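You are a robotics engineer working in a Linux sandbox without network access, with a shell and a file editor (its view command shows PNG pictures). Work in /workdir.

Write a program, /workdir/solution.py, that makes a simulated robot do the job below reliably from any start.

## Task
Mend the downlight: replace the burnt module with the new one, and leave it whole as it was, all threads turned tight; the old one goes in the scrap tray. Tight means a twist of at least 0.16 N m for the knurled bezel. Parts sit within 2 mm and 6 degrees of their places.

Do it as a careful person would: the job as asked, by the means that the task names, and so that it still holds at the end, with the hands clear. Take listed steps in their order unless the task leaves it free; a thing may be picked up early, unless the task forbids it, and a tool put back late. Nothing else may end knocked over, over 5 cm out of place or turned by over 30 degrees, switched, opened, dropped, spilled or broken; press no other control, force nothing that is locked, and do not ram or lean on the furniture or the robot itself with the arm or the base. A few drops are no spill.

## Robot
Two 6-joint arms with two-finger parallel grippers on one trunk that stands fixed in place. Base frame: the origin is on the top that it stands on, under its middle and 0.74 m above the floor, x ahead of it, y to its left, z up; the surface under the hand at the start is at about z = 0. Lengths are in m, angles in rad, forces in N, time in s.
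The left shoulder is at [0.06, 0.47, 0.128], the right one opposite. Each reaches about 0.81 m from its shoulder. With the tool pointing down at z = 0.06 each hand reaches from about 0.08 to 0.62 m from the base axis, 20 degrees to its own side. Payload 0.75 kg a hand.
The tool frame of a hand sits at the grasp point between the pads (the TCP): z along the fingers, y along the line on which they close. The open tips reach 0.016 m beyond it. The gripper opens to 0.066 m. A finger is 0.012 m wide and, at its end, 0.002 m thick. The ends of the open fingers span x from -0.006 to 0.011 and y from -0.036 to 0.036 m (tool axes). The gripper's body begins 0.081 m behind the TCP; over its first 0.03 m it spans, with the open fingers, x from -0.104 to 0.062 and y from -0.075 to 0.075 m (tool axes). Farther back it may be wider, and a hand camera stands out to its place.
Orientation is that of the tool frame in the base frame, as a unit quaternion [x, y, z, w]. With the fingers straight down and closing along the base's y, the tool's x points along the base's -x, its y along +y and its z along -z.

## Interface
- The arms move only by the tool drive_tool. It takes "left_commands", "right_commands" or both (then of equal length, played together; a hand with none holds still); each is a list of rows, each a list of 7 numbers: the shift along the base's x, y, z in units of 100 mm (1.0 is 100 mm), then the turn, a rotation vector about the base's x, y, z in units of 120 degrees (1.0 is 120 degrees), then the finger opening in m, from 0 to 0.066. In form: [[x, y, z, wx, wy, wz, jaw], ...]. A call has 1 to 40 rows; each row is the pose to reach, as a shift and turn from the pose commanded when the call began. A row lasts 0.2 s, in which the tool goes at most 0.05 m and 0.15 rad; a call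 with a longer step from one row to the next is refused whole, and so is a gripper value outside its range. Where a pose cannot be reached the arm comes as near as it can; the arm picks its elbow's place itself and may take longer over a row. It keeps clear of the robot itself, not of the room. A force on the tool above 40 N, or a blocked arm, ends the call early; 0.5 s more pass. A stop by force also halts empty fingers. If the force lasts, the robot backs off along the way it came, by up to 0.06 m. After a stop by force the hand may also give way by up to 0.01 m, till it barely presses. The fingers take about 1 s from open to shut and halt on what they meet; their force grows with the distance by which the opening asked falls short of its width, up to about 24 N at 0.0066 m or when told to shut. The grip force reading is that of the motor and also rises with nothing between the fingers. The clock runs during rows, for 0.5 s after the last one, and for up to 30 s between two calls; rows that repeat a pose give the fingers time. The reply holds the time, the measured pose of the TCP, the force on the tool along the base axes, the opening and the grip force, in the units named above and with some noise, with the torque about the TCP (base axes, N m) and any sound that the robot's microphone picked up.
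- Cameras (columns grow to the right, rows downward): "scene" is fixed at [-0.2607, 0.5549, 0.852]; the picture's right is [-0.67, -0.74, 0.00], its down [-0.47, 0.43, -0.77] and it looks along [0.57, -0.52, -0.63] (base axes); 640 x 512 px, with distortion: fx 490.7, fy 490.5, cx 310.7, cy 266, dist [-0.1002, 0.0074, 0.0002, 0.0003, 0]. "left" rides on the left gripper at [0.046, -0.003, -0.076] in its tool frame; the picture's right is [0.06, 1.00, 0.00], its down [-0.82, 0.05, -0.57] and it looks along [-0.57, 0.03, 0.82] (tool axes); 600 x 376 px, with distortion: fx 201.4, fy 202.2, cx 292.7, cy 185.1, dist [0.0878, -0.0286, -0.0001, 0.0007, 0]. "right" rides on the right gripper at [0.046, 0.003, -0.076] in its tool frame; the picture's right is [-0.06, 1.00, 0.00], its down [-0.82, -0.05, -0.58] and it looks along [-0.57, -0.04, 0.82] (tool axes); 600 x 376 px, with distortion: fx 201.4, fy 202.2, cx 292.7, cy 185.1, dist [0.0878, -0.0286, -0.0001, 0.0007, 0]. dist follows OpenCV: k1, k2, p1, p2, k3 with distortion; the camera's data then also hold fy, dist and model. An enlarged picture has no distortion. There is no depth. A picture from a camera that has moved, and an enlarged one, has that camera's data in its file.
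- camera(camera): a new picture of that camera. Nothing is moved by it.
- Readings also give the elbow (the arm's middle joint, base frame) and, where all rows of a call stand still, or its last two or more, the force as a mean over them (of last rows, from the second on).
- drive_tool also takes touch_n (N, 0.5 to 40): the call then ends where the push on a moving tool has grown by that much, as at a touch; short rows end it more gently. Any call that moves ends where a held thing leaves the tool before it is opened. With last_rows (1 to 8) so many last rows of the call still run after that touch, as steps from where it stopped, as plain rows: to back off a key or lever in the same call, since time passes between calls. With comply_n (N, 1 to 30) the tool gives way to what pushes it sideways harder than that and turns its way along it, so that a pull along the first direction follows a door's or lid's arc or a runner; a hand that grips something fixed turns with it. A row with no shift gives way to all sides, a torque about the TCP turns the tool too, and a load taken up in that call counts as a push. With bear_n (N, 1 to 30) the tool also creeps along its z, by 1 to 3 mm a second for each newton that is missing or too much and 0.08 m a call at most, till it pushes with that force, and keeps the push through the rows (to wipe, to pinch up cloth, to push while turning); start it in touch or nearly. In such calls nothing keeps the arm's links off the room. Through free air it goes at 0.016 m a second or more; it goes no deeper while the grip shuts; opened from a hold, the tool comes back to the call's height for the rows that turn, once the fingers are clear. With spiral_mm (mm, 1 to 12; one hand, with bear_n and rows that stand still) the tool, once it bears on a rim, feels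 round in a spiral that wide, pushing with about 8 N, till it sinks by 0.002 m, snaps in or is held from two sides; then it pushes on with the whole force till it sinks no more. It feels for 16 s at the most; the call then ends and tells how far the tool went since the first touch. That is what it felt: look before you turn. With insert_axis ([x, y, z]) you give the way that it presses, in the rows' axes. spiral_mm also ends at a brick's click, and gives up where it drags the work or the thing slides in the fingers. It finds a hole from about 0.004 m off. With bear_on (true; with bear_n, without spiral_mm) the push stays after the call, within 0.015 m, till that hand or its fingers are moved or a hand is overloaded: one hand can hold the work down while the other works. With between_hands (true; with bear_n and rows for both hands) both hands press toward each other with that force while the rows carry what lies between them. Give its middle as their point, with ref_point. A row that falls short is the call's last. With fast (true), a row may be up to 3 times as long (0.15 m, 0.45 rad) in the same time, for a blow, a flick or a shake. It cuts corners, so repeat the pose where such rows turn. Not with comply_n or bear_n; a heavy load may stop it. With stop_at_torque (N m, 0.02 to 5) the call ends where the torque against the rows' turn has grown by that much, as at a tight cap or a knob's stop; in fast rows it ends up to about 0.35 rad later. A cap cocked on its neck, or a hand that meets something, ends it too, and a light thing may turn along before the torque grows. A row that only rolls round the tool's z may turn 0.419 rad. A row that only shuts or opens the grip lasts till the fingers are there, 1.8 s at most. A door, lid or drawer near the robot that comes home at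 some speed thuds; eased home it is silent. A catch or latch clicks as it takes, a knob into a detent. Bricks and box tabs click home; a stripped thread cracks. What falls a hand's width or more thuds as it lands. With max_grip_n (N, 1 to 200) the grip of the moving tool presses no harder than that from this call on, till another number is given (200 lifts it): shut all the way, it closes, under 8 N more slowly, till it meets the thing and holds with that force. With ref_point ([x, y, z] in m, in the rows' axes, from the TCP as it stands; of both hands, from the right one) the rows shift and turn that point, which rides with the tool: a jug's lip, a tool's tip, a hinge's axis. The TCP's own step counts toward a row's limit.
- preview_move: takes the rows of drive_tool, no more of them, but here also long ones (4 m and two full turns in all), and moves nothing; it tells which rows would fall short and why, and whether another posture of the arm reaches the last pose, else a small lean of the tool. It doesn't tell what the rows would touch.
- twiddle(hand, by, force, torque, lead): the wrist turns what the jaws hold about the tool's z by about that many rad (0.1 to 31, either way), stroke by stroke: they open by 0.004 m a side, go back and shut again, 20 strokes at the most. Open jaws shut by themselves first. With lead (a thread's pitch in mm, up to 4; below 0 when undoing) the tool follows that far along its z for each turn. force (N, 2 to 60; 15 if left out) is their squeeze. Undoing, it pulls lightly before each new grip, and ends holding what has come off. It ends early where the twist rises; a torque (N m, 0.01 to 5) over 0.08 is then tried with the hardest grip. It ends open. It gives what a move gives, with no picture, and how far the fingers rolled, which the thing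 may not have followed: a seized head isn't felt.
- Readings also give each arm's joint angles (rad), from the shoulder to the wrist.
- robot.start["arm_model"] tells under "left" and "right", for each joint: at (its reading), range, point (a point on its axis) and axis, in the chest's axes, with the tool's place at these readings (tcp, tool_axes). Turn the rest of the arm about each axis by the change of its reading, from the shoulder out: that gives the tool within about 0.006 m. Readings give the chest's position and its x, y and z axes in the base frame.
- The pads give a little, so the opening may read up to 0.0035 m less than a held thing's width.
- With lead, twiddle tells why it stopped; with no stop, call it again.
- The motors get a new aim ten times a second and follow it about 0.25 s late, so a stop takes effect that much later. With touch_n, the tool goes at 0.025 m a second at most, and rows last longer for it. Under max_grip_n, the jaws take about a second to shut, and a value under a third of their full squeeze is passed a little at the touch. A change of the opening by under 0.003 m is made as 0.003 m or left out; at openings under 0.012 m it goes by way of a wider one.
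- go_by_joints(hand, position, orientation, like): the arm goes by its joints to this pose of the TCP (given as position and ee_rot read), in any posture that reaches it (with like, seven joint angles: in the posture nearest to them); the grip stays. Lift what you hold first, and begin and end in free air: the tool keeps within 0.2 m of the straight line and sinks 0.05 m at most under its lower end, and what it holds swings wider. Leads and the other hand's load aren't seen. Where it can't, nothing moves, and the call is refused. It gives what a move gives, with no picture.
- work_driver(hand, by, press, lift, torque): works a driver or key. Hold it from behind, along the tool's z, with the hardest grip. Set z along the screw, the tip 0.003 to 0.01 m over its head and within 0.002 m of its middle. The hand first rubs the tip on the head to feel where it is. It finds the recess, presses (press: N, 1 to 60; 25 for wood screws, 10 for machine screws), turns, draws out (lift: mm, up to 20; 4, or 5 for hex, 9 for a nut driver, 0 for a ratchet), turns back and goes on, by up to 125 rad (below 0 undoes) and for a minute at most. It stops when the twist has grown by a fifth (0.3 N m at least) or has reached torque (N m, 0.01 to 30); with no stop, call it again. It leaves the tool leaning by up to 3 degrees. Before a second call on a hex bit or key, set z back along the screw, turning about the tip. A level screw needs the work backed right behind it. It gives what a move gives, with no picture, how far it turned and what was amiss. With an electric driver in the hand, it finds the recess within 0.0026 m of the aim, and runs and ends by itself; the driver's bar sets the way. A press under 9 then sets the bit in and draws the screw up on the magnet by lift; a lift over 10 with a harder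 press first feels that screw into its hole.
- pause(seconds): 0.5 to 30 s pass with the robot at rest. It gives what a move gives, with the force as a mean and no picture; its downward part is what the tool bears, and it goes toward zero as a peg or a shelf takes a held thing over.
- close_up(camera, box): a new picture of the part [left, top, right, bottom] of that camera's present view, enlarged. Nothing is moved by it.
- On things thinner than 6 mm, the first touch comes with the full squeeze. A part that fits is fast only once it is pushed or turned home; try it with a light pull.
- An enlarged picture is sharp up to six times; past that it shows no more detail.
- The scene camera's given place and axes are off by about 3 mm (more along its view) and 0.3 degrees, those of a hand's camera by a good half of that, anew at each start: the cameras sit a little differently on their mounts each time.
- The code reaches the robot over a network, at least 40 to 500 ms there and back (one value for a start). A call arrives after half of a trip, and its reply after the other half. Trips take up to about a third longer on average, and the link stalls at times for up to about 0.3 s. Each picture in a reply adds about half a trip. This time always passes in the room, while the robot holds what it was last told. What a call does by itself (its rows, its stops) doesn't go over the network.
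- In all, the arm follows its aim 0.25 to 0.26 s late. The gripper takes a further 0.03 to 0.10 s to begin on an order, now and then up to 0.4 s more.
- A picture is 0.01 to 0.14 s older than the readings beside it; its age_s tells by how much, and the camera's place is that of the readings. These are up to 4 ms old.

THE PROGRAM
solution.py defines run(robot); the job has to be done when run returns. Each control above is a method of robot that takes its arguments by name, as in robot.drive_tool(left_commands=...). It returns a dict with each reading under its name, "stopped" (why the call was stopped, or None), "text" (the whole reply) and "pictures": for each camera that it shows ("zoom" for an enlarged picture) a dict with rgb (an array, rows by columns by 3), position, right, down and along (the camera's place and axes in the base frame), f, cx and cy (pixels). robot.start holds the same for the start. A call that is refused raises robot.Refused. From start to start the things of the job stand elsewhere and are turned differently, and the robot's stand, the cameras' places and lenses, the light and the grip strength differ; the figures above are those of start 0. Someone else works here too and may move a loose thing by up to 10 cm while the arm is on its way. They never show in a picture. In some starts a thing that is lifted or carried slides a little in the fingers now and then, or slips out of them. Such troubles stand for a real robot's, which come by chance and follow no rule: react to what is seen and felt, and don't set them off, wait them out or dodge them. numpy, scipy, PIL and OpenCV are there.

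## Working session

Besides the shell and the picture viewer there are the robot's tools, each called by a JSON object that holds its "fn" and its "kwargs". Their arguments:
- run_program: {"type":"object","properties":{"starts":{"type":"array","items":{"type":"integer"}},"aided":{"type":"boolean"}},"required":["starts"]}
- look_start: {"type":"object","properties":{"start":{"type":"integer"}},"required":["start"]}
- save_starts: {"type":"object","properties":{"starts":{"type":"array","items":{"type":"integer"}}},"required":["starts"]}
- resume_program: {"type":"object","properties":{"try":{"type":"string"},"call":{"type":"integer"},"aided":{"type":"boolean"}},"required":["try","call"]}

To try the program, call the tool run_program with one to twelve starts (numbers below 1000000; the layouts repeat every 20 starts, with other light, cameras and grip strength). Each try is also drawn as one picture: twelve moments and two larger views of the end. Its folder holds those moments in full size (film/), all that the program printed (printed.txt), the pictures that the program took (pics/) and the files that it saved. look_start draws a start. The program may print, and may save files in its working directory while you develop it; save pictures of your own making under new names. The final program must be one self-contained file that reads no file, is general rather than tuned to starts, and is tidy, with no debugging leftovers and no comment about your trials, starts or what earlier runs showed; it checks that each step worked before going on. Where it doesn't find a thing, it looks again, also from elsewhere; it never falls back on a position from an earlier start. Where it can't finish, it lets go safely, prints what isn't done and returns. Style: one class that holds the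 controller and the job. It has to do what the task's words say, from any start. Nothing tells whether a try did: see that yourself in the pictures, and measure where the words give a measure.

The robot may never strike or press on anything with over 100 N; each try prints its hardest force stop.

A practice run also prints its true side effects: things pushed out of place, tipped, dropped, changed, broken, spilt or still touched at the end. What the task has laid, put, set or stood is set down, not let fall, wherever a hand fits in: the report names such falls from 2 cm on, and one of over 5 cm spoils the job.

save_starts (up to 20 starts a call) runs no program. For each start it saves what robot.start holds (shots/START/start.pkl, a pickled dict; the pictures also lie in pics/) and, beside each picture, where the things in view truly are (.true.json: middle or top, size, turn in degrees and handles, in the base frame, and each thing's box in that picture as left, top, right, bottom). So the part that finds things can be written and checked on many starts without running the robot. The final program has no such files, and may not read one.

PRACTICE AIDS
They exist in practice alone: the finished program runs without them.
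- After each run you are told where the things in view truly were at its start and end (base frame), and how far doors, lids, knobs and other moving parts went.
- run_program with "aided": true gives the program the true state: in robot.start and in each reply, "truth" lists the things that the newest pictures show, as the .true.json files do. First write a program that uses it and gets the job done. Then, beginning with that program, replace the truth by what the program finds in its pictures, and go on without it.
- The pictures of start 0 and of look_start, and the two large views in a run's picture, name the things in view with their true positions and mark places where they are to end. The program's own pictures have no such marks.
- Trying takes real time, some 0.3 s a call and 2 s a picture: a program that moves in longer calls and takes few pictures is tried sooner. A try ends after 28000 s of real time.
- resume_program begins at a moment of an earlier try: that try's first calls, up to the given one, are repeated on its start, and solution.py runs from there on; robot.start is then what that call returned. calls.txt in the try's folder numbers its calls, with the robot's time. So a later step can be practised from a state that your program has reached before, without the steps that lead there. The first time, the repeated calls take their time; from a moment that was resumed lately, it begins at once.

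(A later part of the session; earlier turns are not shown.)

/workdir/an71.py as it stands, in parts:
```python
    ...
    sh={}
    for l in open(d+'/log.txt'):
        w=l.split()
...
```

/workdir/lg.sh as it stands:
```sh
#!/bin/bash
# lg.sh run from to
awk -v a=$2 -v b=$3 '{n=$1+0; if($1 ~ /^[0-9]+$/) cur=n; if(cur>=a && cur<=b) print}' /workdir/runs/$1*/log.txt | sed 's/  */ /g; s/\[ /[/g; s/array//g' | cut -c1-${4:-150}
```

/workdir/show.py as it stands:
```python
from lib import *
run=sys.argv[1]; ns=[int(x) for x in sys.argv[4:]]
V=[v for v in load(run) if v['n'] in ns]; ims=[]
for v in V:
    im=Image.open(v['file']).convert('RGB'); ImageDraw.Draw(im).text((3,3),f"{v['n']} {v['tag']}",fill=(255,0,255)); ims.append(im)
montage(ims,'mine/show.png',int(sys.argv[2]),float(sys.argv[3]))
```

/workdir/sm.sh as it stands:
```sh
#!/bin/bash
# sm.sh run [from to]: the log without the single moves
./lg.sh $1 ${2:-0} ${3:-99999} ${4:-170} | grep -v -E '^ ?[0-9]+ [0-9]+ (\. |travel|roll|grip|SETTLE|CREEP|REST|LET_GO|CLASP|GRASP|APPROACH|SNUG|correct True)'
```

```bash
cd /workdir; python show.py 039_start77 3 0.6 131 164 180 500 503 511 515 527 552 565 652 674; ./sm.sh 039_start77 712 99999 190 | head -120; tail -30 runs/039_start77/printed.txt
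```

```text
712 940 sight right [326.64 -44.71 9.19] ['refl'] None
712 940 ==== step {'beze': [241, 79, 26, 0], 'burn': [358, 340, 12, 0], 'new ': [364, 56, 68, 0], 'lens': [342, -71, 7, 0]}
712 940 FIND
712 940 scan scene reflector
714 940 sight scene [385.83 -83.33 0. ] ['refl'] None
715 940 sight scene [313.75 -108.75 0. ] ['refl'] None
716 940 sight scene [310. -165. 0.] ['refl'] None
716 940 scan left reflector
718 940 sight left [390. 317.5 0. ] ['refl'] None
719 940 sight left [450. 327.5 0. ] ['refl'] None
720 940 sight left [405. 235. 0.] ['refl'] None
720 940 scan right reflector
722 940 sight right [261. 158. 0.] ['refl'] None
723 940 sight right [246.67 217. 0. ] ['refl'] None
724 940 sight right [232.27 274.09 0. ] ['refl'] None
724 940 REVIEW
728 960 sight left [364. 56. 0.] ['new ', 'refl'] share 0.80 score 136 new module at [0.44 0.17 60.13] tilt 0.1 yaw 89.9
730 964 scan scene reflector
732 964 sight scene [-5. 112.5 0. ] ['refl'] None
733 964 sight scene [-21.25 163.75 0. ] ['refl'] None
734 964 sight scene [455. -145. 0.] ['refl'] None
735 970 scan right reflector
737 970 sight right [312.5 -25. 0. ] ['refl'] None
738 970 sight right [313.75 -98.75 0. ] ['refl'] share 0.54 score 49 reflector at [324.47 -88.01 -9.03] tilt 175.4 yaw 180.0
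738 970 ==== step {'beze': [241, 79, 26, 0], 'burn': [358, 340, 12, 0], 'lens': [342, -71, 7, 0], 'new ': [364, 56, 68, 0], 'refl': [324, -88, 11, 175]}
738 970 TAKE reflector
741 981 sight right [324.47 -88.01 10.78] ['refl'] share 0.59 score 44 reflector at [362.79 -94.59 3.21] tilt 178.3 yaw 180.0
745 992 sight right [362.79 -94.59 12.87] ['refl'] share 0.52 score 41 reflector at [343.04 -87.44 -1.72] tilt 173.7 yaw 0.2
745 992 ==== step {'beze': [241, 79, 26, 0], 'burn': [358, 340, 12, 0], 'lens': [342, -71, 7, 0], 'new ': [364, 56, 68, 0], 'refl': [343, -87, 10, 174]}
745 992 TAKE reflector
748 998 sight right [341.78 -71.26 6.6 ] ['refl', 'lens', 'refl'] share 0.82 score 157 reflector with its lens at [341.32 -83.35 -12.74] tilt 3.8 yaw 0.1
748 998 ==== step {'beze': [241, 79, 26, 0], 'burn': [358, 340, 12, 0], 'new ': [364, 56, 68, 0], 'refl': [353, -97, 9, 0], 'lens': [353, -97, 20, 0]}
748 998 TAKE reflector
750 1000 sight right [352.6 -97.37 13. ] ['refl', 'lens', 'refl'] share 0.92 score 174 lens at [348.26 -96.53 6.85] tilt 2.5 yaw -0.0
750 1000 ==== step {'beze': [241, 79, 26, 0], 'burn': [358, 340, 12, 0], 'new ': [364, 56, 68, 0], 'refl': [353, -97, 9, 0], 'lens': [348, -97, 14, 3]}
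750 1000 TAKE reflector
752 1002 sight right [348.26 -96.53 14.34] ['refl', 'lens', 'refl'] share 0.97 score 193 lens at [349.34 -97.26 6.9 ] tilt 2.7 yaw -0.0
763 1012 inspect lens at [352.07 -94.95 17.56] tilt 7.5 yaw 0.0 d [3.03 2.9 0.64] 5.1
763 1012 ==== step {'beze': [241, 79, 26, 0], 'burn': [358, 340, 12, 0], 'new ': [364, 56, 68, 0], 'refl': [353, -97, 9, 0]}
764 1012 SET_DOWN right [250. -20. 0.]
768 1016 inspect None
Trouble: the lens is not in the hand as it should be.
768 1016 ==== recover {'beze': [241, 79, 26, 0], 'burn': [358, 340, 12, 0], 'new ': [364, 56, 68, 0], 'refl': [353, -97, 9, 0]}
771 1020 UNLOAD right
793 1038 REVIEW
797 1047 sight left [364. 56. 0.] ['new ', 'lens'] share 0.77 score 129 new module at [0.35 0.22 60.17] tilt 0.1 yaw 89.9
797 1047 ==== step {'beze': [241, 79, 26, 0], 'burn': [358, 340, 12, 0], 'refl': [353, -97, 9, 0], 'new ': [364, 56, 68, 0]}
797 1047 FIND
797 1047 scan scene lens
799 1047 sight scene [249.37 -49.37 0. ] ['lens'] share 0.98 score 196 lens at [248.45 -49.03 2.22] tilt 0.3 yaw 0.0
799 1047 ==== step {'beze': [241, 79, 26, 0], 'burn': [358, 340, 12, 0], 'refl': [353, -97, 9, 0], 'new ': [364, 56, 68, 0], 'lens': [248, -49, 7, 0]}
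799 1047 TAKE reflector
803 1056 sight right [352.6 -97.37 9. ] ['refl'] None
803 1056 ==== step {'beze': [241, 79, 26, 0], 'burn': [358, 340, 12, 0], 'new ': [364, 56, 68, 0], 'lens': [248, -49, 7, 0]}
803 1056 FIND
803 1056 scan scene reflector
805 1056 sight scene [355. -42.5 0. ] ['refl'] None
806 1056 sight scene [180.77 -57.31 0. ] ['refl'] share 0.59 score 41 reflector at [175.82 -62.09 -9.44] tilt 91.0 yaw -28.5
806 1056 ==== step {'beze': [241, 79, 26, 0], 'burn': [358, 340, 12, 0], 'new ': [364, 56, 68, 0], 'lens': [248, -49, 7, 0], 'refl': [176, -62, 23, 91]}
806 1056 TAKE reflector
810 1068 sight left [175.82 -62.09 22.66] ['refl'] share 0.87 score 126 reflector at [170.21 -61.25 -1.04] tilt 89.7 yaw 130.9
824 1080 inspect reflector at [170.83 -60.24 10.18] tilt 91.0 yaw -17.7 d [1.32 0.45 -1.79] 1.4
824 1080 ==== step {'beze': [241, 79, 26, 0], 'burn': [358, 340, 12, 0], 'new ': [364, 56, 68, 0], 'lens': [248, -49, 7, 0]}
825 1080 SET_DOWN left [130. 210. 0.]
838 1095 sight left [131.07 210.31 21.6 ] ['refl'] share 0.73 score 93 reflector at [132.04 210.12 -2.69] tilt 91.0 yaw -122.2
838 1095 REVIEW
841 1100 sight left [364. 56. 0.] ['new '] share 0.77 score 129 new module at [0.24 0.63 59.95] tilt 0.1 yaw 89.9
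841 1100 ==== step {'beze': [241, 79, 26, 0], 'burn': [358, 340, 12, 0], 'lens': [248, -49, 7, 0], 'refl': [132, 210, 23, 90], 'new ': [364, 57, 67, 0]}
841 1100 TAKE reflector
845 1109 sight left [132.04 210.12 22.5 ] ['refl'] share 0.91 score 179 reflector at [133.33 210.58 -1.35] tilt 89.5 yaw 59.5
856 1119 inspect reflector at [133.8 210.04 11.79] tilt 89.3 yaw 84.9 d [1.04 -0.02 -0.48] 0.9
856 1119 ==== step {'beze': [241, 79, 26, 0], 'burn': [358, 340, 12, 0], 'lens': [248, -49, 7, 0], 'new ': [364, 57, 67, 0]}
857 1119 SET_DOWN left [140. 220. 0.]
871 1139 sight left [140.12 220.68 9.3 ] ['refl'] share 0.96 score 166 reflector at [141.23 219.77 0.27] tilt 0.4 yaw 0.0
871 1139 REVIEW
874 1144 sight left [364. 56. 0.] ['new '] share 0.80 score 137 new module at [0.18 0.11 60.03] tilt 0.1 yaw 90.0
874 1144 ==== step {'beze': [241, 79, 26, 0], 'burn': [358, 340, 12, 0], 'lens': [248, -49, 7, 0], 'refl': [141, 220, 9, 0], 'new ': [364, 56, 68, 0]}
874 1144 TAKE reflector
876 1147 sight left [141.18 219.69 9. ] ['refl'] share 0.82 score 140 reflector at [141.17 220.49 -0.22] tilt 0.2 yaw 180.0
885 1155 inspect reflector at [141.24 220.1 11.15] tilt 0.7 yaw 179.5 d [0.47 -0.37 0.32] 0.3
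885 1155 ==== step {'beze': [241, 79, 26, 0], 'burn': [358, 340, 12, 0], 'lens': [248, -49, 7, 0], 'new ': [364, 56, 68, 0]}
885 1155 SEAT left
888 1160 inspect reflector at [-3.63 -0.38 86.49] tilt 1.3 yaw -162.3 d [0.75 -0.35 -0.53] 0.2
900 1169 REVIEW
902 1170 sight left [364. 56. 0.] ['new ', 'refl'] share 0.90 score 176 reflector at [0.2 0.33 70.72] tilt 0.1 yaw -0.0
902 1170 ==== step {'beze': [241, 79, 26, 0], 'burn': [358, 340, 12, 0], 'lens': [248, -49, 7, 0], 'new ': [364, 56, 68, 0], 'refl': [364, 56, 80, 0]}
902 1170 TAKE lens
904 1172 sight left [248.45 -49.03 6.63] ['lens'] share 0.93 score 179 lens at [246.57 -45.48 -0.35] tilt 0.5 yaw 180.0
913 1180 inspect lens at [247.03 -45.85 11.63] tilt 0.7 yaw 179.7 d [0.94 -0.86 0.43] 0.3
913 1180 ==== step {'beze': [241, 79, 26, 0], 'burn': [358, 340, 12, 0], 'new ': [364, 56, 68, 0], 'refl': [364, 56, 80, 0]}
913 1180 SEAT left
916 1184 inspect lens at [2.28 0.64 108.09] tilt 0.4 yaw -164.1 d [1.04 -0.8 -0.07] 0.2
936 1200 REVIEW
938 1202 sight left [364. 56. 0.] ['new ', 'refl', 'lens', 'refl'] share 0.90 score 198 reflector with its lens at [0.08 -0.04 70.97] tilt 1.0 yaw 0.0
938 1202 ==== step {'beze': [241, 79, 26, 0], 'burn': [358, 340, 12, 0], 'new ': [364, 56, 68, 0], 'refl': [364, 56, 80, 1], 'lens': [364, 56, 91, 1]}
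938 1202 TAKE bezel
940 1204 sight left [240.55 78.6 25.75] ['beze'] share 0.99 score 161 bezel at [240.21 78.61 0.02] tilt 0.3 yaw 180.0
954 1216 inspect bezel at [240.33 79.01 13.92] tilt 0.2 yaw -179.8 d [-0.07 -0.04 0.72] 0.3
954 1216 ==== step {'burn': [358, 340, 12, 0], 'new ': [364, 56, 68, 0], 'refl': [364, 56, 80, 1], 'lens': [364, 56, 91, 1]}
954 1216 SEAT left
957 1220 inspect bezel at [1.33 2.36 113.8 ] tilt 0.5 yaw -168.3 d [0.89 -0.29 0.23] 0.0
994 1248 REVIEW
996 1249 sight left [364. 56. 0.] ['new ', 'refl', 'lens', 'refl', 'beze'] share 0.83 score 121 bezel at [-0.14 0.42 53.15] tilt 0.4 yaw 0.0
997 1249 ==== step {'burn': [358, 340, 12, 0], 'new ': [364, 56, 68, 0], 'refl': [364, 56, 80, 1], 'lens': [364, 56, 91, 1], 'beze': [364, 56, 79, 0]}
997 1249 TIGHTEN
1012 1272 inspect bezel at [0.15 0.18 52.08] tilt 0.3 yaw -0.0 d [0.15 0.18 -0.1 ] 0.3
1020 1290 inspect bezel at [-0.17 0.09 50.67] tilt 0.4 yaw -0.0 d [-0.17 0.09 -0.37] 0.4
1034 1312 inspect bezel at [-0.02 0.08 49.36] tilt 0.3 yaw -0.0 d [-0.02 0.08 -0.34] 0.3
1043 1324 >> ['stopped in row 10 (left hand): the torque grew by the amount asked; the commanded pose is now the measured one']
1050 1330 inspect bezel at [-0.37 0.11 48.97] tilt 0.3 yaw -0.0 d [-0.37 0.11 0.61] 0.3
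The bezel is down and holds a twist of over 0.25 N m.
1056 1334 ==== withdraw {'burn': [358, 340, 12, 0], 'new ': [364, 56, 68, 0], 'refl': [364, 56, 80, 1], 'lens': [364, 56, 91, 1], 'beze': [364, 56, 75, 0]}
The downlight is mended.
FAULT edge reflector with its lens [  3. -36. 103.]
Trouble: dropped.
Trouble: the fingers meet something on their way to the new module.
FAULT edge new module [-24. -22.  87.]
Trouble: dropped.
Trouble: the fingers meet something on their way to the new module.
Trouble: the fingers meet something on their way to the new module.
Trouble: the fingers meet something on their way to the new module.
Trouble: the left arm does not get where it is sent.
Trouble: the fingers meet something on their way to the new module.
Trouble: the new module is not in the hand as it should be.
Trouble: the lens is not in the hand as it should be.
Trouble: the fingers meet something on their way to the reflector with its lens.
Trouble: the lens is not in the hand as it should be.
The bezel is down and holds a twist of over 0.25 N m.
The downlight is mended.
```

View /workdir/mine/show.png

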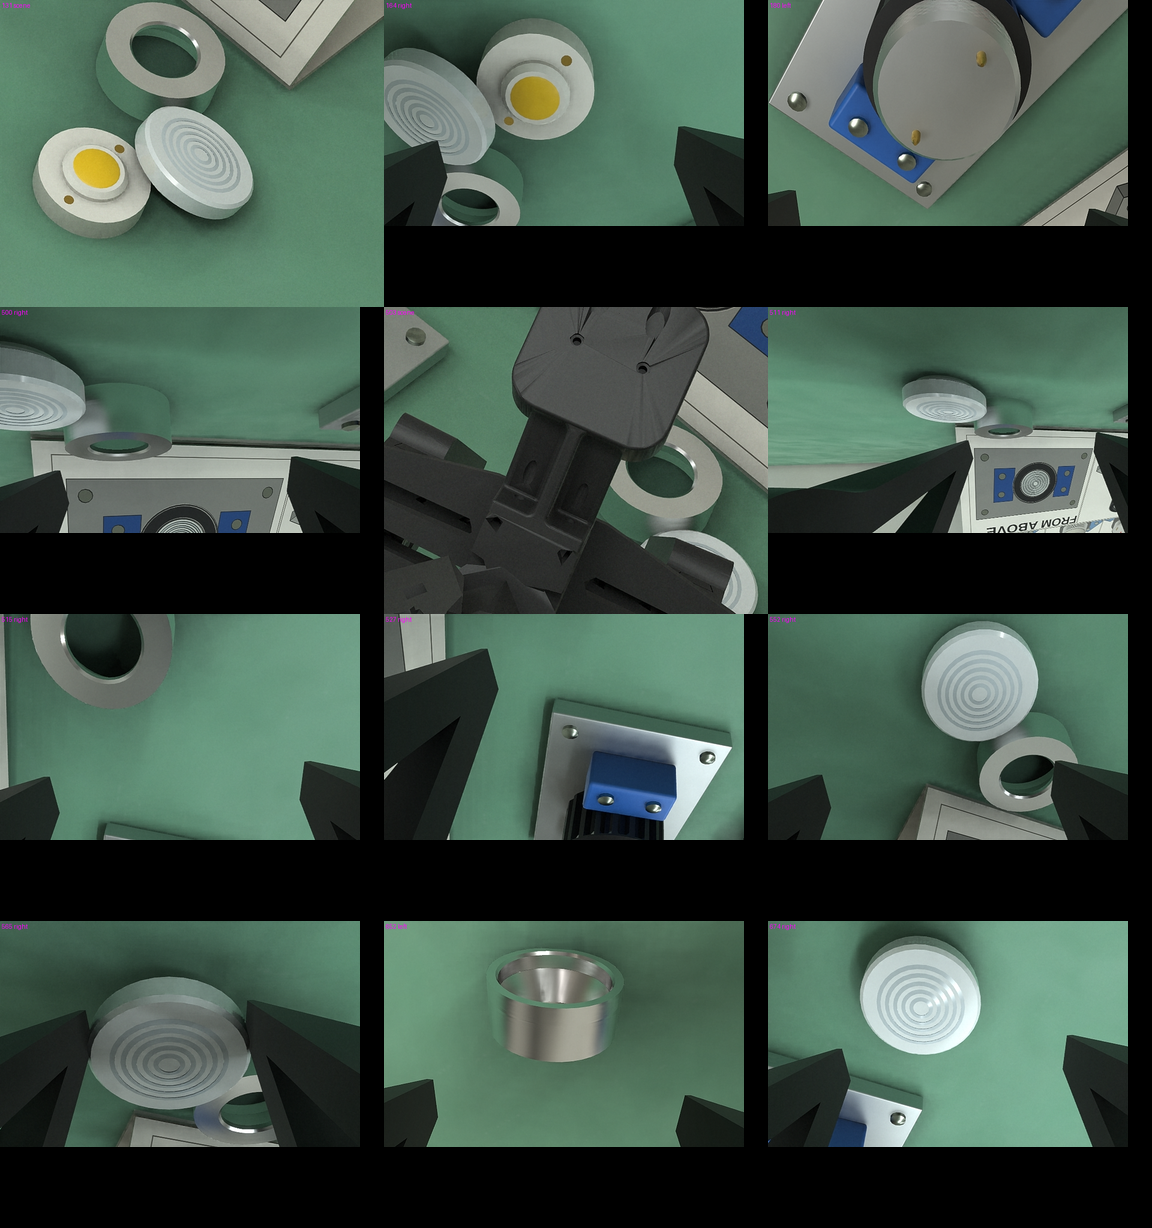

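```bash
cd /workdir; cat runs/03[5679]*/log.txt | grep -E ' sight .* share' | sed 's/.*share \([0-9.]*\) score \([0-9]*\).*/\2/' | awk '{h[int($1/10)*10]++} END{for(k in h) print k, h[k]}' | sort -n | tr '\n' ';'; echo; grep -E ' sight .* share' runs/03[45679]*/log.txt | sed 's/  */ /g; s/\[ /[/g; s/runs\///; s/\/log.txt//' | awk '{for(i=1;i<=NF;i++) if($i=="score" && $(i+1)<85) print}' | sed "s/\['[^]]*\]//" | cut -c1-170
```

```text
30 15;40 45;50 9;60 14;70 21;80 41;90 45;100 43;110 79;120 161;130 117;140 105;150 100;160 79;170 45;180 17;190 35;200 19;210 33;220 47;230 5;
034_start36:177 236 sight scene [302.5 50. 0. ]  share 0.89 score 68 burnt module at [308.16 48.83 -4.4 ] tilt 153.5 yaw 180.0
034_start36:180 246 sight left [308.16 48.83 15.86]  share 0.67 score 38 burnt module at [310.17 48.62 -4.2 ] tilt 147.2 yaw 149.8
034_start37:169 295 sight left [349.91 339.49 12.25]  share 0.66 score 80 burnt module at [350.16 338.8 4.69] tilt 0.1 yaw -120.0
034_start38:170 234 sight scene [268.75 -102.5 0. ]  share 0.70 score 58 burnt module at [268.25 -121.29 2.76] tilt 179.7 yaw -180.0
034_start38:172 242 sight right [268.25 -121.29 7.62]  share 0.82 score 72 burnt module at [269.24 -114.97 -0.27] tilt 179.8 yaw -180.0
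034_start38:350 508 sight left [356.95 237.44 12.04]  share 0.78 score 66 burnt module at [356.68 236.48 4.12] tilt 179.5 yaw 180.0
034_start39:204 331 sight left [118. -186. 0.]  share 0.63 score 47 burnt module at [114.17 -191.53 -13.06] tilt 178.0 yaw 180.0
034_start39:234 401 sight left [117.5 -183.75 0. ]  share 0.62 score 47 burnt module at [113.54 -192.99 -13.95] tilt 178.2 yaw 0.0
034_start39:306 563 sight left [120. -185. 0.]  share 0.63 score 47 burnt module at [113.6 -193.09 -14.15] tilt 178.3 yaw 0.1
034_start39:335 634 sight left [115. -187.5 0. ]  share 0.52 score 47 burnt module at [113.36 -193.06 -10.2 ] tilt 1.8 yaw -180.0
034_start39:408 802 sight left [115. -187.5 0. ]  share 0.63 score 47 burnt module at [113.79 -191.84 -13.28] tilt 178.0 yaw -180.0
034_start39:439 871 sight left [115. -187.5 0. ]  share 0.63 score 48 burnt module at [112.96 -192.89 -14.29] tilt 178.2 yaw 0.1
034_start39:515 1040 sight left [115. -187.5 0. ]  share 0.63 score 47 burnt module at [113.97 -193.07 -13.92] tilt 178.3 yaw -119.7
034_start39:547 1116 sight left [112.5 -187.5 0. ]  share 0.63 score 47 burnt module at [113.13 -193.14 -14.41] tilt 178.2 yaw 0.1
034_start39:622 1287 sight left [118.33 -188.33 0. ]  share 0.58 score 40 burnt module at [113.74 -193.54 -14.69] tilt 178.3 yaw 0.1
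034_start39:627 1307 sight right [113.74 -193.54 8.09]  share 0.61 score 44 burnt module at [145.2 -214.72 -0.05] tilt 0.2 yaw 0.0
034_start40:327 506 sight scene [349.37 -367.81 0. ]  share 0.64 score 73 reflector at [348.13 -366.08 -8.84] tilt 2.8 yaw 0.0
034_start41:200 241 sight left [357.67 133.46 11.17]  share 0.64 score 79 burnt module at [358.43 133.37 3.98] tilt 0.2 yaw 180.0
034_start42:148 194 sight right [227.81 183.75 0. ]  share 0.62 score 44 reflector at [233.28 140.62 4.94] tilt 87.5 yaw -19.0
034_start42:313 450 sight left [266.15 192.42 10.84]  share 0.75 score 62 burnt module at [266.42 192.99 3.27] tilt 179.8 yaw 180.0
034_start43:173 273 sight scene [215.56 -143.33 0. ]  share 0.79 score 55 burnt module at [217.85 -143.92 -0.03] tilt 164.7 yaw 179.7
034_start43:175 282 sight right [217.85 -143.92 12.64]  share 0.97 score 78 burnt module at [218.46 -147.11 -2.8 ] tilt 164.7 yaw 178.6
034_start43:232 363 sight left [303.2 230.38 12.15]  share 0.74 score 61 burnt module at [303.46 229.64 5.11] tilt 179.8 yaw 60.0
034_start44:142 245 sight right [385. -40. 0.]  share 0.69 score 68 reflector at [390.14 -55.54 -1.06] tilt 129.5 yaw -164.2
034_start44:159 292 sight scene [382.5 -132.5 0. ]  share 0.51 score 38 lens at [394.53 -101.51 0.88] tilt 179.7 yaw 180.0
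034_start44:222 385 sight left [309.94 239. 11.53]  share 0.65 score 83 burnt module at [309.25 238.41 4.26] tilt 0.3 yaw 59.9
034_start50:134 175 sight scene [144.21 -92.37 0. ]  share 0.81 score 81 reflector with its lens at [127.55 -102.86 7.12] tilt 90.1 yaw 144.8
034_start50:240 308 sight scene [32. -129. 0.]  share 0.63 score 50 lens at [34.69 -119.36 -9.68] tilt 145.7 yaw -150.3
035_start66:321 372 sight right [248.38 -360.46 22.5 ]  share 0.52 score 43 reflector at [248.45 -362.77 -2.07] tilt 89.2 yaw 103.6
036_start33:156 197 sight scene [368.64 -165.91 0. ]  share 0.62 score 63 lens at [373.63 -157.57 -3.22] tilt 179.7 yaw -180.0
036_start33:365 488 sight scene [226.25 -131.25 0. ]  share 0.54 score 46 reflector at [205.67 -141.44 -2.18] tilt 90.0 yaw -103.0
036_start33:388 524 sight scene [470. -145. 0.]  share 0.69 score 39 reflector at [473.25 -120.28 -10.2 ] tilt 55.6 yaw -16.8
036_start33:393 529 sight scene [490. -140. 0.]  share 0.67 score 36 reflector at [483.91 -120.19 -0.37] tilt 125.5 yaw 0.8
036_start33:419 565 sight right [407. -146. 0.]  share 0.58 score 74 reflector at [394.32 -150.4 -4.24] tilt 3.4 yaw 180.0
036_start33:447 596 sight right [406.67 -144.17 0. ]  share 0.55 score 66 reflector at [394.43 -150.24 -4.69] tilt 3.5 yaw -0.1
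036_start33:480 638 sight right [222.5 -117.5 0. ]  share 0.74 score 83 reflector at [215.09 -123.17 3.69] tilt 92.8 yaw 16.3
036_start33:483 645 sight right [215.09 -123.17 22.92]  share 0.64 score 50 reflector at [205.71 -126.83 0.14] tilt 92.6 yaw 17.2
036_start33:609 794 sight right [373.63 -157.57 6.62]  share 0.53 score 36 lens at [369.61 -166.68 -8.87] tilt 1.4 yaw -0.0
036_start35:347 452 sight left [366.25 278.75 0. ]  share 0.57 score 40 reflector at [360.15 291.45 6.58] tilt 83.5 yaw 11.7
036_start35:378 493 sight left [365. 285. 0.]  share 0.60 score 43 reflector at [359.33 290.81 3.02] tilt 86.6 yaw 1.3
036_start35:468 610 sight left [365. 305. 0.]  share 0.57 score 40 reflector at [359.86 288.09 -1.18] tilt 93.7 yaw 1.4
036_start35:498 654 sight left [365. 280. 0.]  share 0.55 score 37 reflector at [359.31 291.99 1.24] tilt 93.5 yaw 1.3
036_start35:598 796 sight right [381.43 16.07 0. ]  share 0.54 score 48 reflector at [365.95 23.55 15.16] tilt 173.9 yaw -179.9
036_start35:644 859 sight right [383.75 20.42 0. ]  share 0.51 score 42 reflector at [377.53 34.49 5.12] tilt 178.0 yaw 180.0
036_start35:695 920 sight right [353.75 -81.25 0. ]  share 0.58 score 40 reflector at [320.34 -84.72 -11.93] tilt 84.3 yaw 151.8
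036_start35:728 966 sight right [352.22 -87.78 0. ]  share 0.60 score 43 reflector at [314.71 -84.8 -12.49] tilt 84.2 yaw 152.4
036_start35:759 1010 sight right [353. -88. 0.]  share 0.58 score 41 reflector at [314.42 -85.59 -15.83] tilt 84.0 yaw 152.5
036_start35:791 1055 sight right [353. -84. 0.]  share 0.59 score 41 reflector at [319.19 -85.93 -16.9 ] tilt 84.2 yaw 151.8
036_start35:823 1103 sight right [353.12 -86.87 0. ]  share 0.57 score 40 reflector at [315.57 -85.94 -14.37] tilt 95.8 yaw 152.6
036_start35:855 1152 sight right [355.71 -85.71 0. ]  share 0.58 score 41 reflector at [315.91 -85.32 -16.15] tilt 95.7 yaw 152.4
036_start35:886 1194 sight right [353. -86. 0.]  share 0.59 score 42 reflector at [317.93 -82.34 -7.88] tilt 84.2 yaw 152.4
036_start35:889 1200 sight right [317.93 -82.34 23.3 ]  share 0.54 score 38 reflector at [327.64 -64.04 -5.5 ] tilt 85.6 yaw -83.3
036_start35:905 1213 sight right [215.83 198.33 0. ]  share 0.67 score 52 reflector at [217.7 262.4 -0.79] tilt 174.8 yaw -0.0
036_start35:1005 1353 sight left [365. 293.75 0. ]  share 0.59 score 43 reflector at [360.89 289.92 -1.63] tilt 82.8 yaw 10.8
036_start35:1035 1392 sight left [365. 293.33 0. ]  share 0.57 score 39 reflector at [359.52 291.04 2.97] tilt 93.7 yaw 1.4
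036_start35:1095 1473 sight right [236.67 -101.67 0. ]  share 0.52 score 36 reflector at [240.45 -112.85 -1.24] tilt 177.5 yaw 180.0
036_start35:1171 1574 sight left [363.57 288.57 0. ]  share 0.57 score 39 reflector at [359.35 291.64 3.95] tilt 86.2 yaw 1.2
036_start35:1201 1619 sight left [365.45 285.91 0. ]  share 0.62 score 44 reflector at [359.95 297.66 3.79] tilt 83.1 yaw 10.5
036_start35:1291 1732 sight left [365. 285. 0.]  share 0.58 score 42 reflector at [360.11 295.31 1.11] tilt 96.2 yaw 11.3
036_start35:1321 1777 sight left [365. 293.75 0. ]  share 0.61 score 45 reflector at [359.76 298.42 4.3 ] tilt 83.6 yaw 11.0
036_start35:1365 1839 sight right [217.73 -25.91 0. ]  share 0.50 score 40 reflector at [211.58 -31.67 3.17] tilt 175.5 yaw -180.0
036_start35:1393 1886 sight right [215.71 -28.57 0. ]  share 0.51 score 41 reflector at [211.39 -31.94 4.64] tilt 175.7 yaw -179.9
036_start35:1432 1951 sight right [380.62 14.38 0. ]  share 0.53 score 47 reflector at [365.22 22.87 17.26] tilt 174.6 yaw -179.9
036_start35:1488 2035 sight scene [459.23 339.23 0. ]  share 0.75 score 45 reflector at [426.57 327.22 -7.33] tilt 136.7 yaw 60.0
036_start35:1543 2117 sight right [383.89 19.44 0. ]  share 0.52 score 43 reflector at [378.9 35.81 3.42] tilt 178.1 yaw 179.9
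036_start40:422 616 sight scene [385. -245.71 0. ]  share 0.68 score 84 reflector at [375.88 -206.7 13.34] tilt 89.3 yaw -104.5
036_start40:447 673 sight right [374.08 -203.5 22.6 ]  share 0.61 score 44 reflector at [360.7 -186.83 -1.58] tilt 89.5 yaw 75.1
036_start40:464 704 sight right [374.28 -203.78 22.62]  share 0.62 score 44 reflector at [360.33 -186.85 -1.17] tilt 89.6 yaw 75.0
036_start40:489 744 sight right [374.42 -204.08 22.63]  share 0.59 score 41 reflector at [360.11 -186.59 -2.83] tilt 89.9 yaw 72.9
036_start40:497 756 sight scene [386.25 -246.25 0. ]  share 0.67 score 81 reflector at [374.85 -204.65 15.04] tilt 89.2 yaw -104.6
036_start40:501 773 sight right [374.85 -204.65 22.63]  share 0.61 score 44 reflector at [360.7 -186.46 -0.52] tilt 90.8 yaw 74.2
036_start40:549 848 sight scene [381.43 -244.29 0. ]  share 0.59 score 61 reflector at [378.54 -210.87 9.44] tilt 88.8 yaw -104.3
036_start40:563 876 sight scene [383.75 -246.25 0. ]  share 0.64 score 74 reflector at [376.57 -207.85 12.3 ] tilt 89.2 yaw -104.6
036_start40:569 890 sight scene [382.86 -244.29 0. ]  share 0.61 score 67 reflector at [376.45 -207.34 12.53] tilt 89.6 yaw -104.3
036_start40:591 930 sight scene [387.5 -252.5 0. ]  share 0.76 score 72 reflector at [370.09 -196.55 22.45] tilt 90.1 yaw 78.5
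036_start40:624 986 sight scene [382.14 -245.71 0. ]  share 0.60 score 63 reflector at [377.11 -208.29 11.53] tilt 89.3 yaw -104.5
036_start40:644 1024 sight scene [386.67 -243.33 0. ]  share 0.64 score 73 reflector at [375.29 -205.45 14.31] tilt 89.2 yaw -104.7
036_start40:666 1066 sight scene [387.5 -252.5 0. ]  share 0.74 score 77 reflector at [371.37 -198.77 20.42] tilt 89.9 yaw -105.2
036_start40:683 1106 sight right [375.48 -205.68 22.6 ]  share 0.54 score 38 reflector at [384.29 -205.04 1.76] tilt 92.6 yaw -90.2
036_start40:725 1172 sight scene [387.5 -252.5 0. ]  share 0.72 score 81 reflector at [372.66 -201. 18.39] tilt 89.5 yaw -105.3
036_start40:730 1180 sight scene [383. -249. 0.]  share 0.60 score 63 reflector at [378.44 -210.79 9.3 ] tilt 89.2 yaw -104.5
036_start40:750 1218 sight scene [384.44 -246.11 0. ]  share 0.66 score 78 reflector at [374.52 -204.31 15.53] tilt 89.6 yaw -105.2
036_start42:146 197 sight right [224.09 185.45 0. ]  share 0.64 score 46 reflector at [228.1 136.4 -2.07] tilt 91.8 yaw 0.1
036_start42:254 380 sight left [262.84 187.34 11.47]  share 0.65 score 84 burnt module at [263.29 186.82 3.33] tilt 0.8 yaw 180.0
036_start73:300 413 sight left [488.33 -125. 0. ]  share 0.82 score 52 lens at [499.81 -160.37 5.58] tilt 74.4 yaw -125.3
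036_start74:188 273 sight left [360.07 282.12 12.49]  share 0.63 score 71 burnt module at [359.52 282.53 5.12] tilt 0.3 yaw 0.0
036_start74:228 331 sight left [177.26 88.85 7.52]  share 0.89 score 80 new module at [177.41 88.41 -0.75] tilt 179.4 yaw -0.8
036_start74:255 366 sight left [150.78 203.69 20.27]  share 0.85 score 75 new module at [152.37 201.34 0.09] tilt 89.4 yaw 48.1
036_start74:260 384 sight left [152.37 201.34 20.5 ]  share 0.60 score 75 new module at [154.15 200.4 0.62] tilt 90.7 yaw -70.1
036_start74:299 435 sight left [368. -2. 0.]  share 0.65 score 46 new module at [-5.06 7.98 61.35] tilt 179.4 yaw 180.0
036_start74:404 575 sight left [195.26 69.27 28.7 ]  share 0.83 score 82 bezel at [195.54 66.56 -0.9 ] tilt 90.0 yaw 18.2
036_start74:410 585 sight left [195.39 65.43 28.7 ]  share 0.84 score 84 bezel at [195.59 66.7 -1.33] tilt 89.7 yaw 76.2
036_start76:351 464 sight left [356.87 91.79 19.07]  share 0.59 score 70 reflector with its lens at [357.94 91.37 -0.59] tilt 18.4 yaw 90.0
036_start77:139 177 sight scene [378. -30.33 0. ]  share 0.77 score 84 lens at [377.13 -24.23 1.28] tilt 158.3 yaw -59.5
036_start77:278 356 sight left [150.04 229.72 20.05]  share 0.73 score 59 new module at [151.64 227.12 -0.04] tilt 90.1 yaw 45.4
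036_start77:434 537 sight scene [378.85 -32.31 0. ]  share 0.78 score 84 lens at [377.28 -24.08 1.08] tilt 158.3 yaw -59.6
036_start79:242 368 sight right [105. -165. 0.]  share 0.52 score 48 burnt module at [112.21 -164.49 -0.49] tilt 0.2 yaw -0.0
036_start79:245 382 sight right [112.21 -164.49 7.57]  share 0.59 score 67 burnt module at [115.13 -180.17 0.17] tilt 1.4 yaw 180.0
036_start79:247 385 sight right [115.13 -180.17 8.16]  share 0.56 score 59 burnt module at [116.93 -180.35 -0.11] tilt 1.5 yaw 180.0
036_start79:592 1021 sight right [300.01 -109.54 7.57]  share 0.60 score 66 burnt module at [273.39 -89.61 -2.19] tilt 4.5 yaw 179.9
036_start79:636 1110 sight right [299.88 -109.74 7.58]  share 0.57 score 59 burnt module at [273.53 -89.32 -2.08] tilt 4.5 yaw 179.9
039_start32:352 483 sight scene [138.57 198.57 0. ]  share 0.57 score 56 bezel at [153.33 192.93 -0.57] tilt 0.2 yaw -0.0
039_start40:236 357 sight right [261.3 -108.55 22.55]  share 0.52 score 45 reflector at [256.78 -104.26 -0.36] tilt 89.4 yaw 77.0
039_start40:374 576 sight right [346.9 -365.45 22.52]  share 0.73 score 68 lens at [341.46 -361.76 0.72] tilt 90.7 yaw 89.3
039_start74:184 269 sight left [360.27 282.98 12.35]  share 0.81 score 70 burnt module at [359.69 282.59 1.09] tilt 179.7 yaw -180.0
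039_start74:225 331 sight left [287.91 39.84 7.52]  share 0.89 score 80 new module at [288.14 39.17 -0.41] tilt 179.4 yaw 120.2
039_start74:229 345 sight left [288.14 39.17 7.5 ]  share 0.83 score 75 new module at [288.23 40.64 -0.23] tilt 179.6 yaw -180.0
039_start74:233 358 sight left [288.14 40.76 7.5 ]  share 0.88 score 78 new module at [288.32 39.22 -0.45] tilt 179.4 yaw 180.0
039_start74:258 391 sight left [150.16 200.06 9.86]  share 0.90 score 80 new module at [151.63 196.72 0.21] tilt 179.4 yaw -60.0
039_start74:262 404 sight left [151.64 196.77 7.5 ]  share 0.87 score 80 new module at [150.8 198.17 0.08] tilt 179.6 yaw -180.0
039_start74:270 428 sight left [150.99 197.13 7.5 ]  share 0.80 score 70 new module at [154.22 197.28 0.88] tilt 180.0 yaw -1.9
039_start74:292 465 sight left [149.43 200.43 20.45]  share 0.71 score 56 new module at [148.89 203.1 0.18] tilt 89.8 yaw -88.3
039_start74:433 668 sight scene [191.67 60.56 0. ]  share 0.77 score 74 bezel at [195.64 68.89 -7.48] tilt 90.5 yaw -45.7
039_start76:163 213 sight left [500. 85. 0.]  share 0.56 score 37 reflector at [508.94 84.54 6.13] tilt 92.7 yaw 103.5
039_start76:170 213 sight left [594.17 101.67 0. ]  share 0.59 score 41 lens at [632.2 101.81 2.18] tilt 87.4 yaw 86.7
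039_start76:413 536 sight scene [330. 87.5 0. ]  share 0.62 score 52 reflector at [332.21 90.73 9.32] tilt 167.4 yaw 60.0
039_start76:433 568 sight scene [330. 90. 0.]  share 0.65 score 60 reflector at [332.24 90.95 9.17] tilt 167.4 yaw 60.0
039_start76:505 651 sight right [645. -330. 0.]  share 0.66 score 35 reflector at [695.06 -305.81 -1.06] tilt 145.0 yaw 0.1
039_start77:180 227 sight left [364. 56. 0.]  share 0.68 score 49 new module at [-5.05 6.38 60.73] tilt 177.6 yaw -180.0
039_start77:260 335 sight left [76.07 319.07 20.5 ]  share 0.60 score 74 new module at [76.4 325.69 0.88] tilt 89.9 yaw 28.7
039_start77:334 451 sight left [75.98 318.77 20.5 ]  share 0.60 score 74 new module at [76.54 325.59 0.7 ] tilt 90.0 yaw -85.8
039_start77:349 477 sight left [364. 56. 0.]  share 0.67 score 48 new module at [-5.15 7.49 60.78] tilt 179.1 yaw -180.0
039_start77:357 497 sight left [76.02 318.9 20.5 ]  share 0.61 score 78 new module at [76.52 325.46 0.77] tilt 89.9 yaw 71.4
039_start77:503 672 sight scene [405. -85. 0.]  share 0.64 score 47 reflector at [388.12 -96.68 -5.07] tilt 90.7 yaw -75.0
039_start77:511 672 sight right [382.5 -167.5 0. ]  share 0.71 score 65 lens at [404.11 -172.81 -0.56] tilt 1.1 yaw 0.1
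039_start77:527 706 sight right [405. -20. 0.]  share 0.65 score 48 reflector at [401.91 -20.26 9.74] tilt 89.4 yaw -0.6
039_start77:541 721 sight right [377.14 -27.86 0. ]  share 0.58 score 43 reflector at [366.71 -24.63 -11.97] tilt 95.7 yaw -90.3
039_start77:546 736 sight scene [380.83 -143.33 0. ]  share 0.51 score 42 reflector at [392.71 -148.84 -6.12] tilt 179.7 yaw -0.0
039_start77:549 743 sight right [392.71 -148.84 9.12]  share 0.51 score 40 reflector at [395.38 -171.11 -13.32] tilt 174.2 yaw -179.9
039_start77:670 871 sight right [367. -82. 0.]  share 0.65 score 76 reflector at [350.53 -79.75 -1.69] tilt 179.4 yaw 0.0
039_start77:707 921 sight right [317. -50. 0.]  share 0.54 score 49 reflector at [326.64 -44.71 0.72] tilt 179.5 yaw -180.0
039_start77:738 970 sight right [313.75 -98.75 0. ]  share 0.54 score 49 reflector at [324.47 -88.01 -9.03] tilt 175.4 yaw 180.0
039_start77:741 981 sight right [324.47 -88.01 10.78]  share 0.59 score 44 reflector at [362.79 -94.59 3.21] tilt 178.3 yaw 180.0
039_start77:745 992 sight right [362.79 -94.59 12.87]  share 0.52 score 41 reflector at [343.04 -87.44 -1.72] tilt 173.7 yaw 0.2
039_start77:806 1056 sight scene [180.77 -57.31 0. ]  share 0.59 score 41 reflector at [175.82 -62.09 -9.44] tilt 91.0 yaw -28.5
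039_start79:149 208 sight left [430. 315. 0.]  share 0.59 score 41 reflector at [425.17 336.01 26.75] tilt 86.5 yaw -112.5
039_start79:207 326 sight scene [280. -110. 0.]  share 0.93 score 84 burnt module at [287.76 -114.39 13.16] tilt 179.9 yaw 180.0
039_start79:210 334 sight right [287.76 -114.39 7.53]  share 0.93 score 38 burnt module at [284.37 -115.14 14.01] tilt 179.8 yaw -0.0
039_start79:248 374 sight right [231.12 39.94 7.68]  share 0.92 score 84 burnt module at [230.41 40.62 0.33] tilt 179.8 yaw -60.3
039_start79:278 418 sight left [361.02 231.26 11.42]  share 0.80 score 69 burnt module at [361.44 230.13 3.89] tilt 179.8 yaw -120.0
039_start81:277 329 sight left [354.5 132.83 23.77]  share 0.83 score 74 burnt module at [353.63 131.33 3.75] tilt 90.3 yaw 119.0
039_start82:143 194 sight scene [190. -89.09 0. ]  share 0.57 score 38 reflector at [187.28 -86.31 -3.68] tilt 94.1 yaw 28.1
039_start82:157 221 sight scene [348.33 -371.67 0. ]  share 0.67 score 39 lens at [380.74 -401.34 -7.22] tilt 73.0 yaw -140.8
039_start82:329 470 sight scene [186.11 -87.78 0. ]  share 0.57 score 38 reflector at [186.29 -84.45 -1.17] tilt 94.4 yaw 28.3
039_start82:333 483 sight right [186.29 -84.45 23.13]  share 0.74 score 62 reflector at [183.41 -86.24 0.28] tilt 90.0 yaw 131.9
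039_start82:552 787 sight right [250.69 -305.59 22.52]  share 0.73 score 69 lens at [250.25 -307.14 0.69] tilt 90.2 yaw 104.5
039_start83:191 253 sight right [224.44 -138.33 0. ]  share 0.98 score 81 burnt module at [226.24 -143.44 -3.81] tilt 149.8 yaw 120.0
039_start83:194 259 sight right [226.24 -143.44 16.79]  share 0.98 score 80 burnt module at [226.35 -143.53 -3.7 ] tilt 149.8 yaw 120.0
039_start83:253 326 sight left [303.33 228.13 12.72]  share 0.82 score 72 burnt module at [303.76 227.61 5.58] tilt 179.7 yaw 179.9
```

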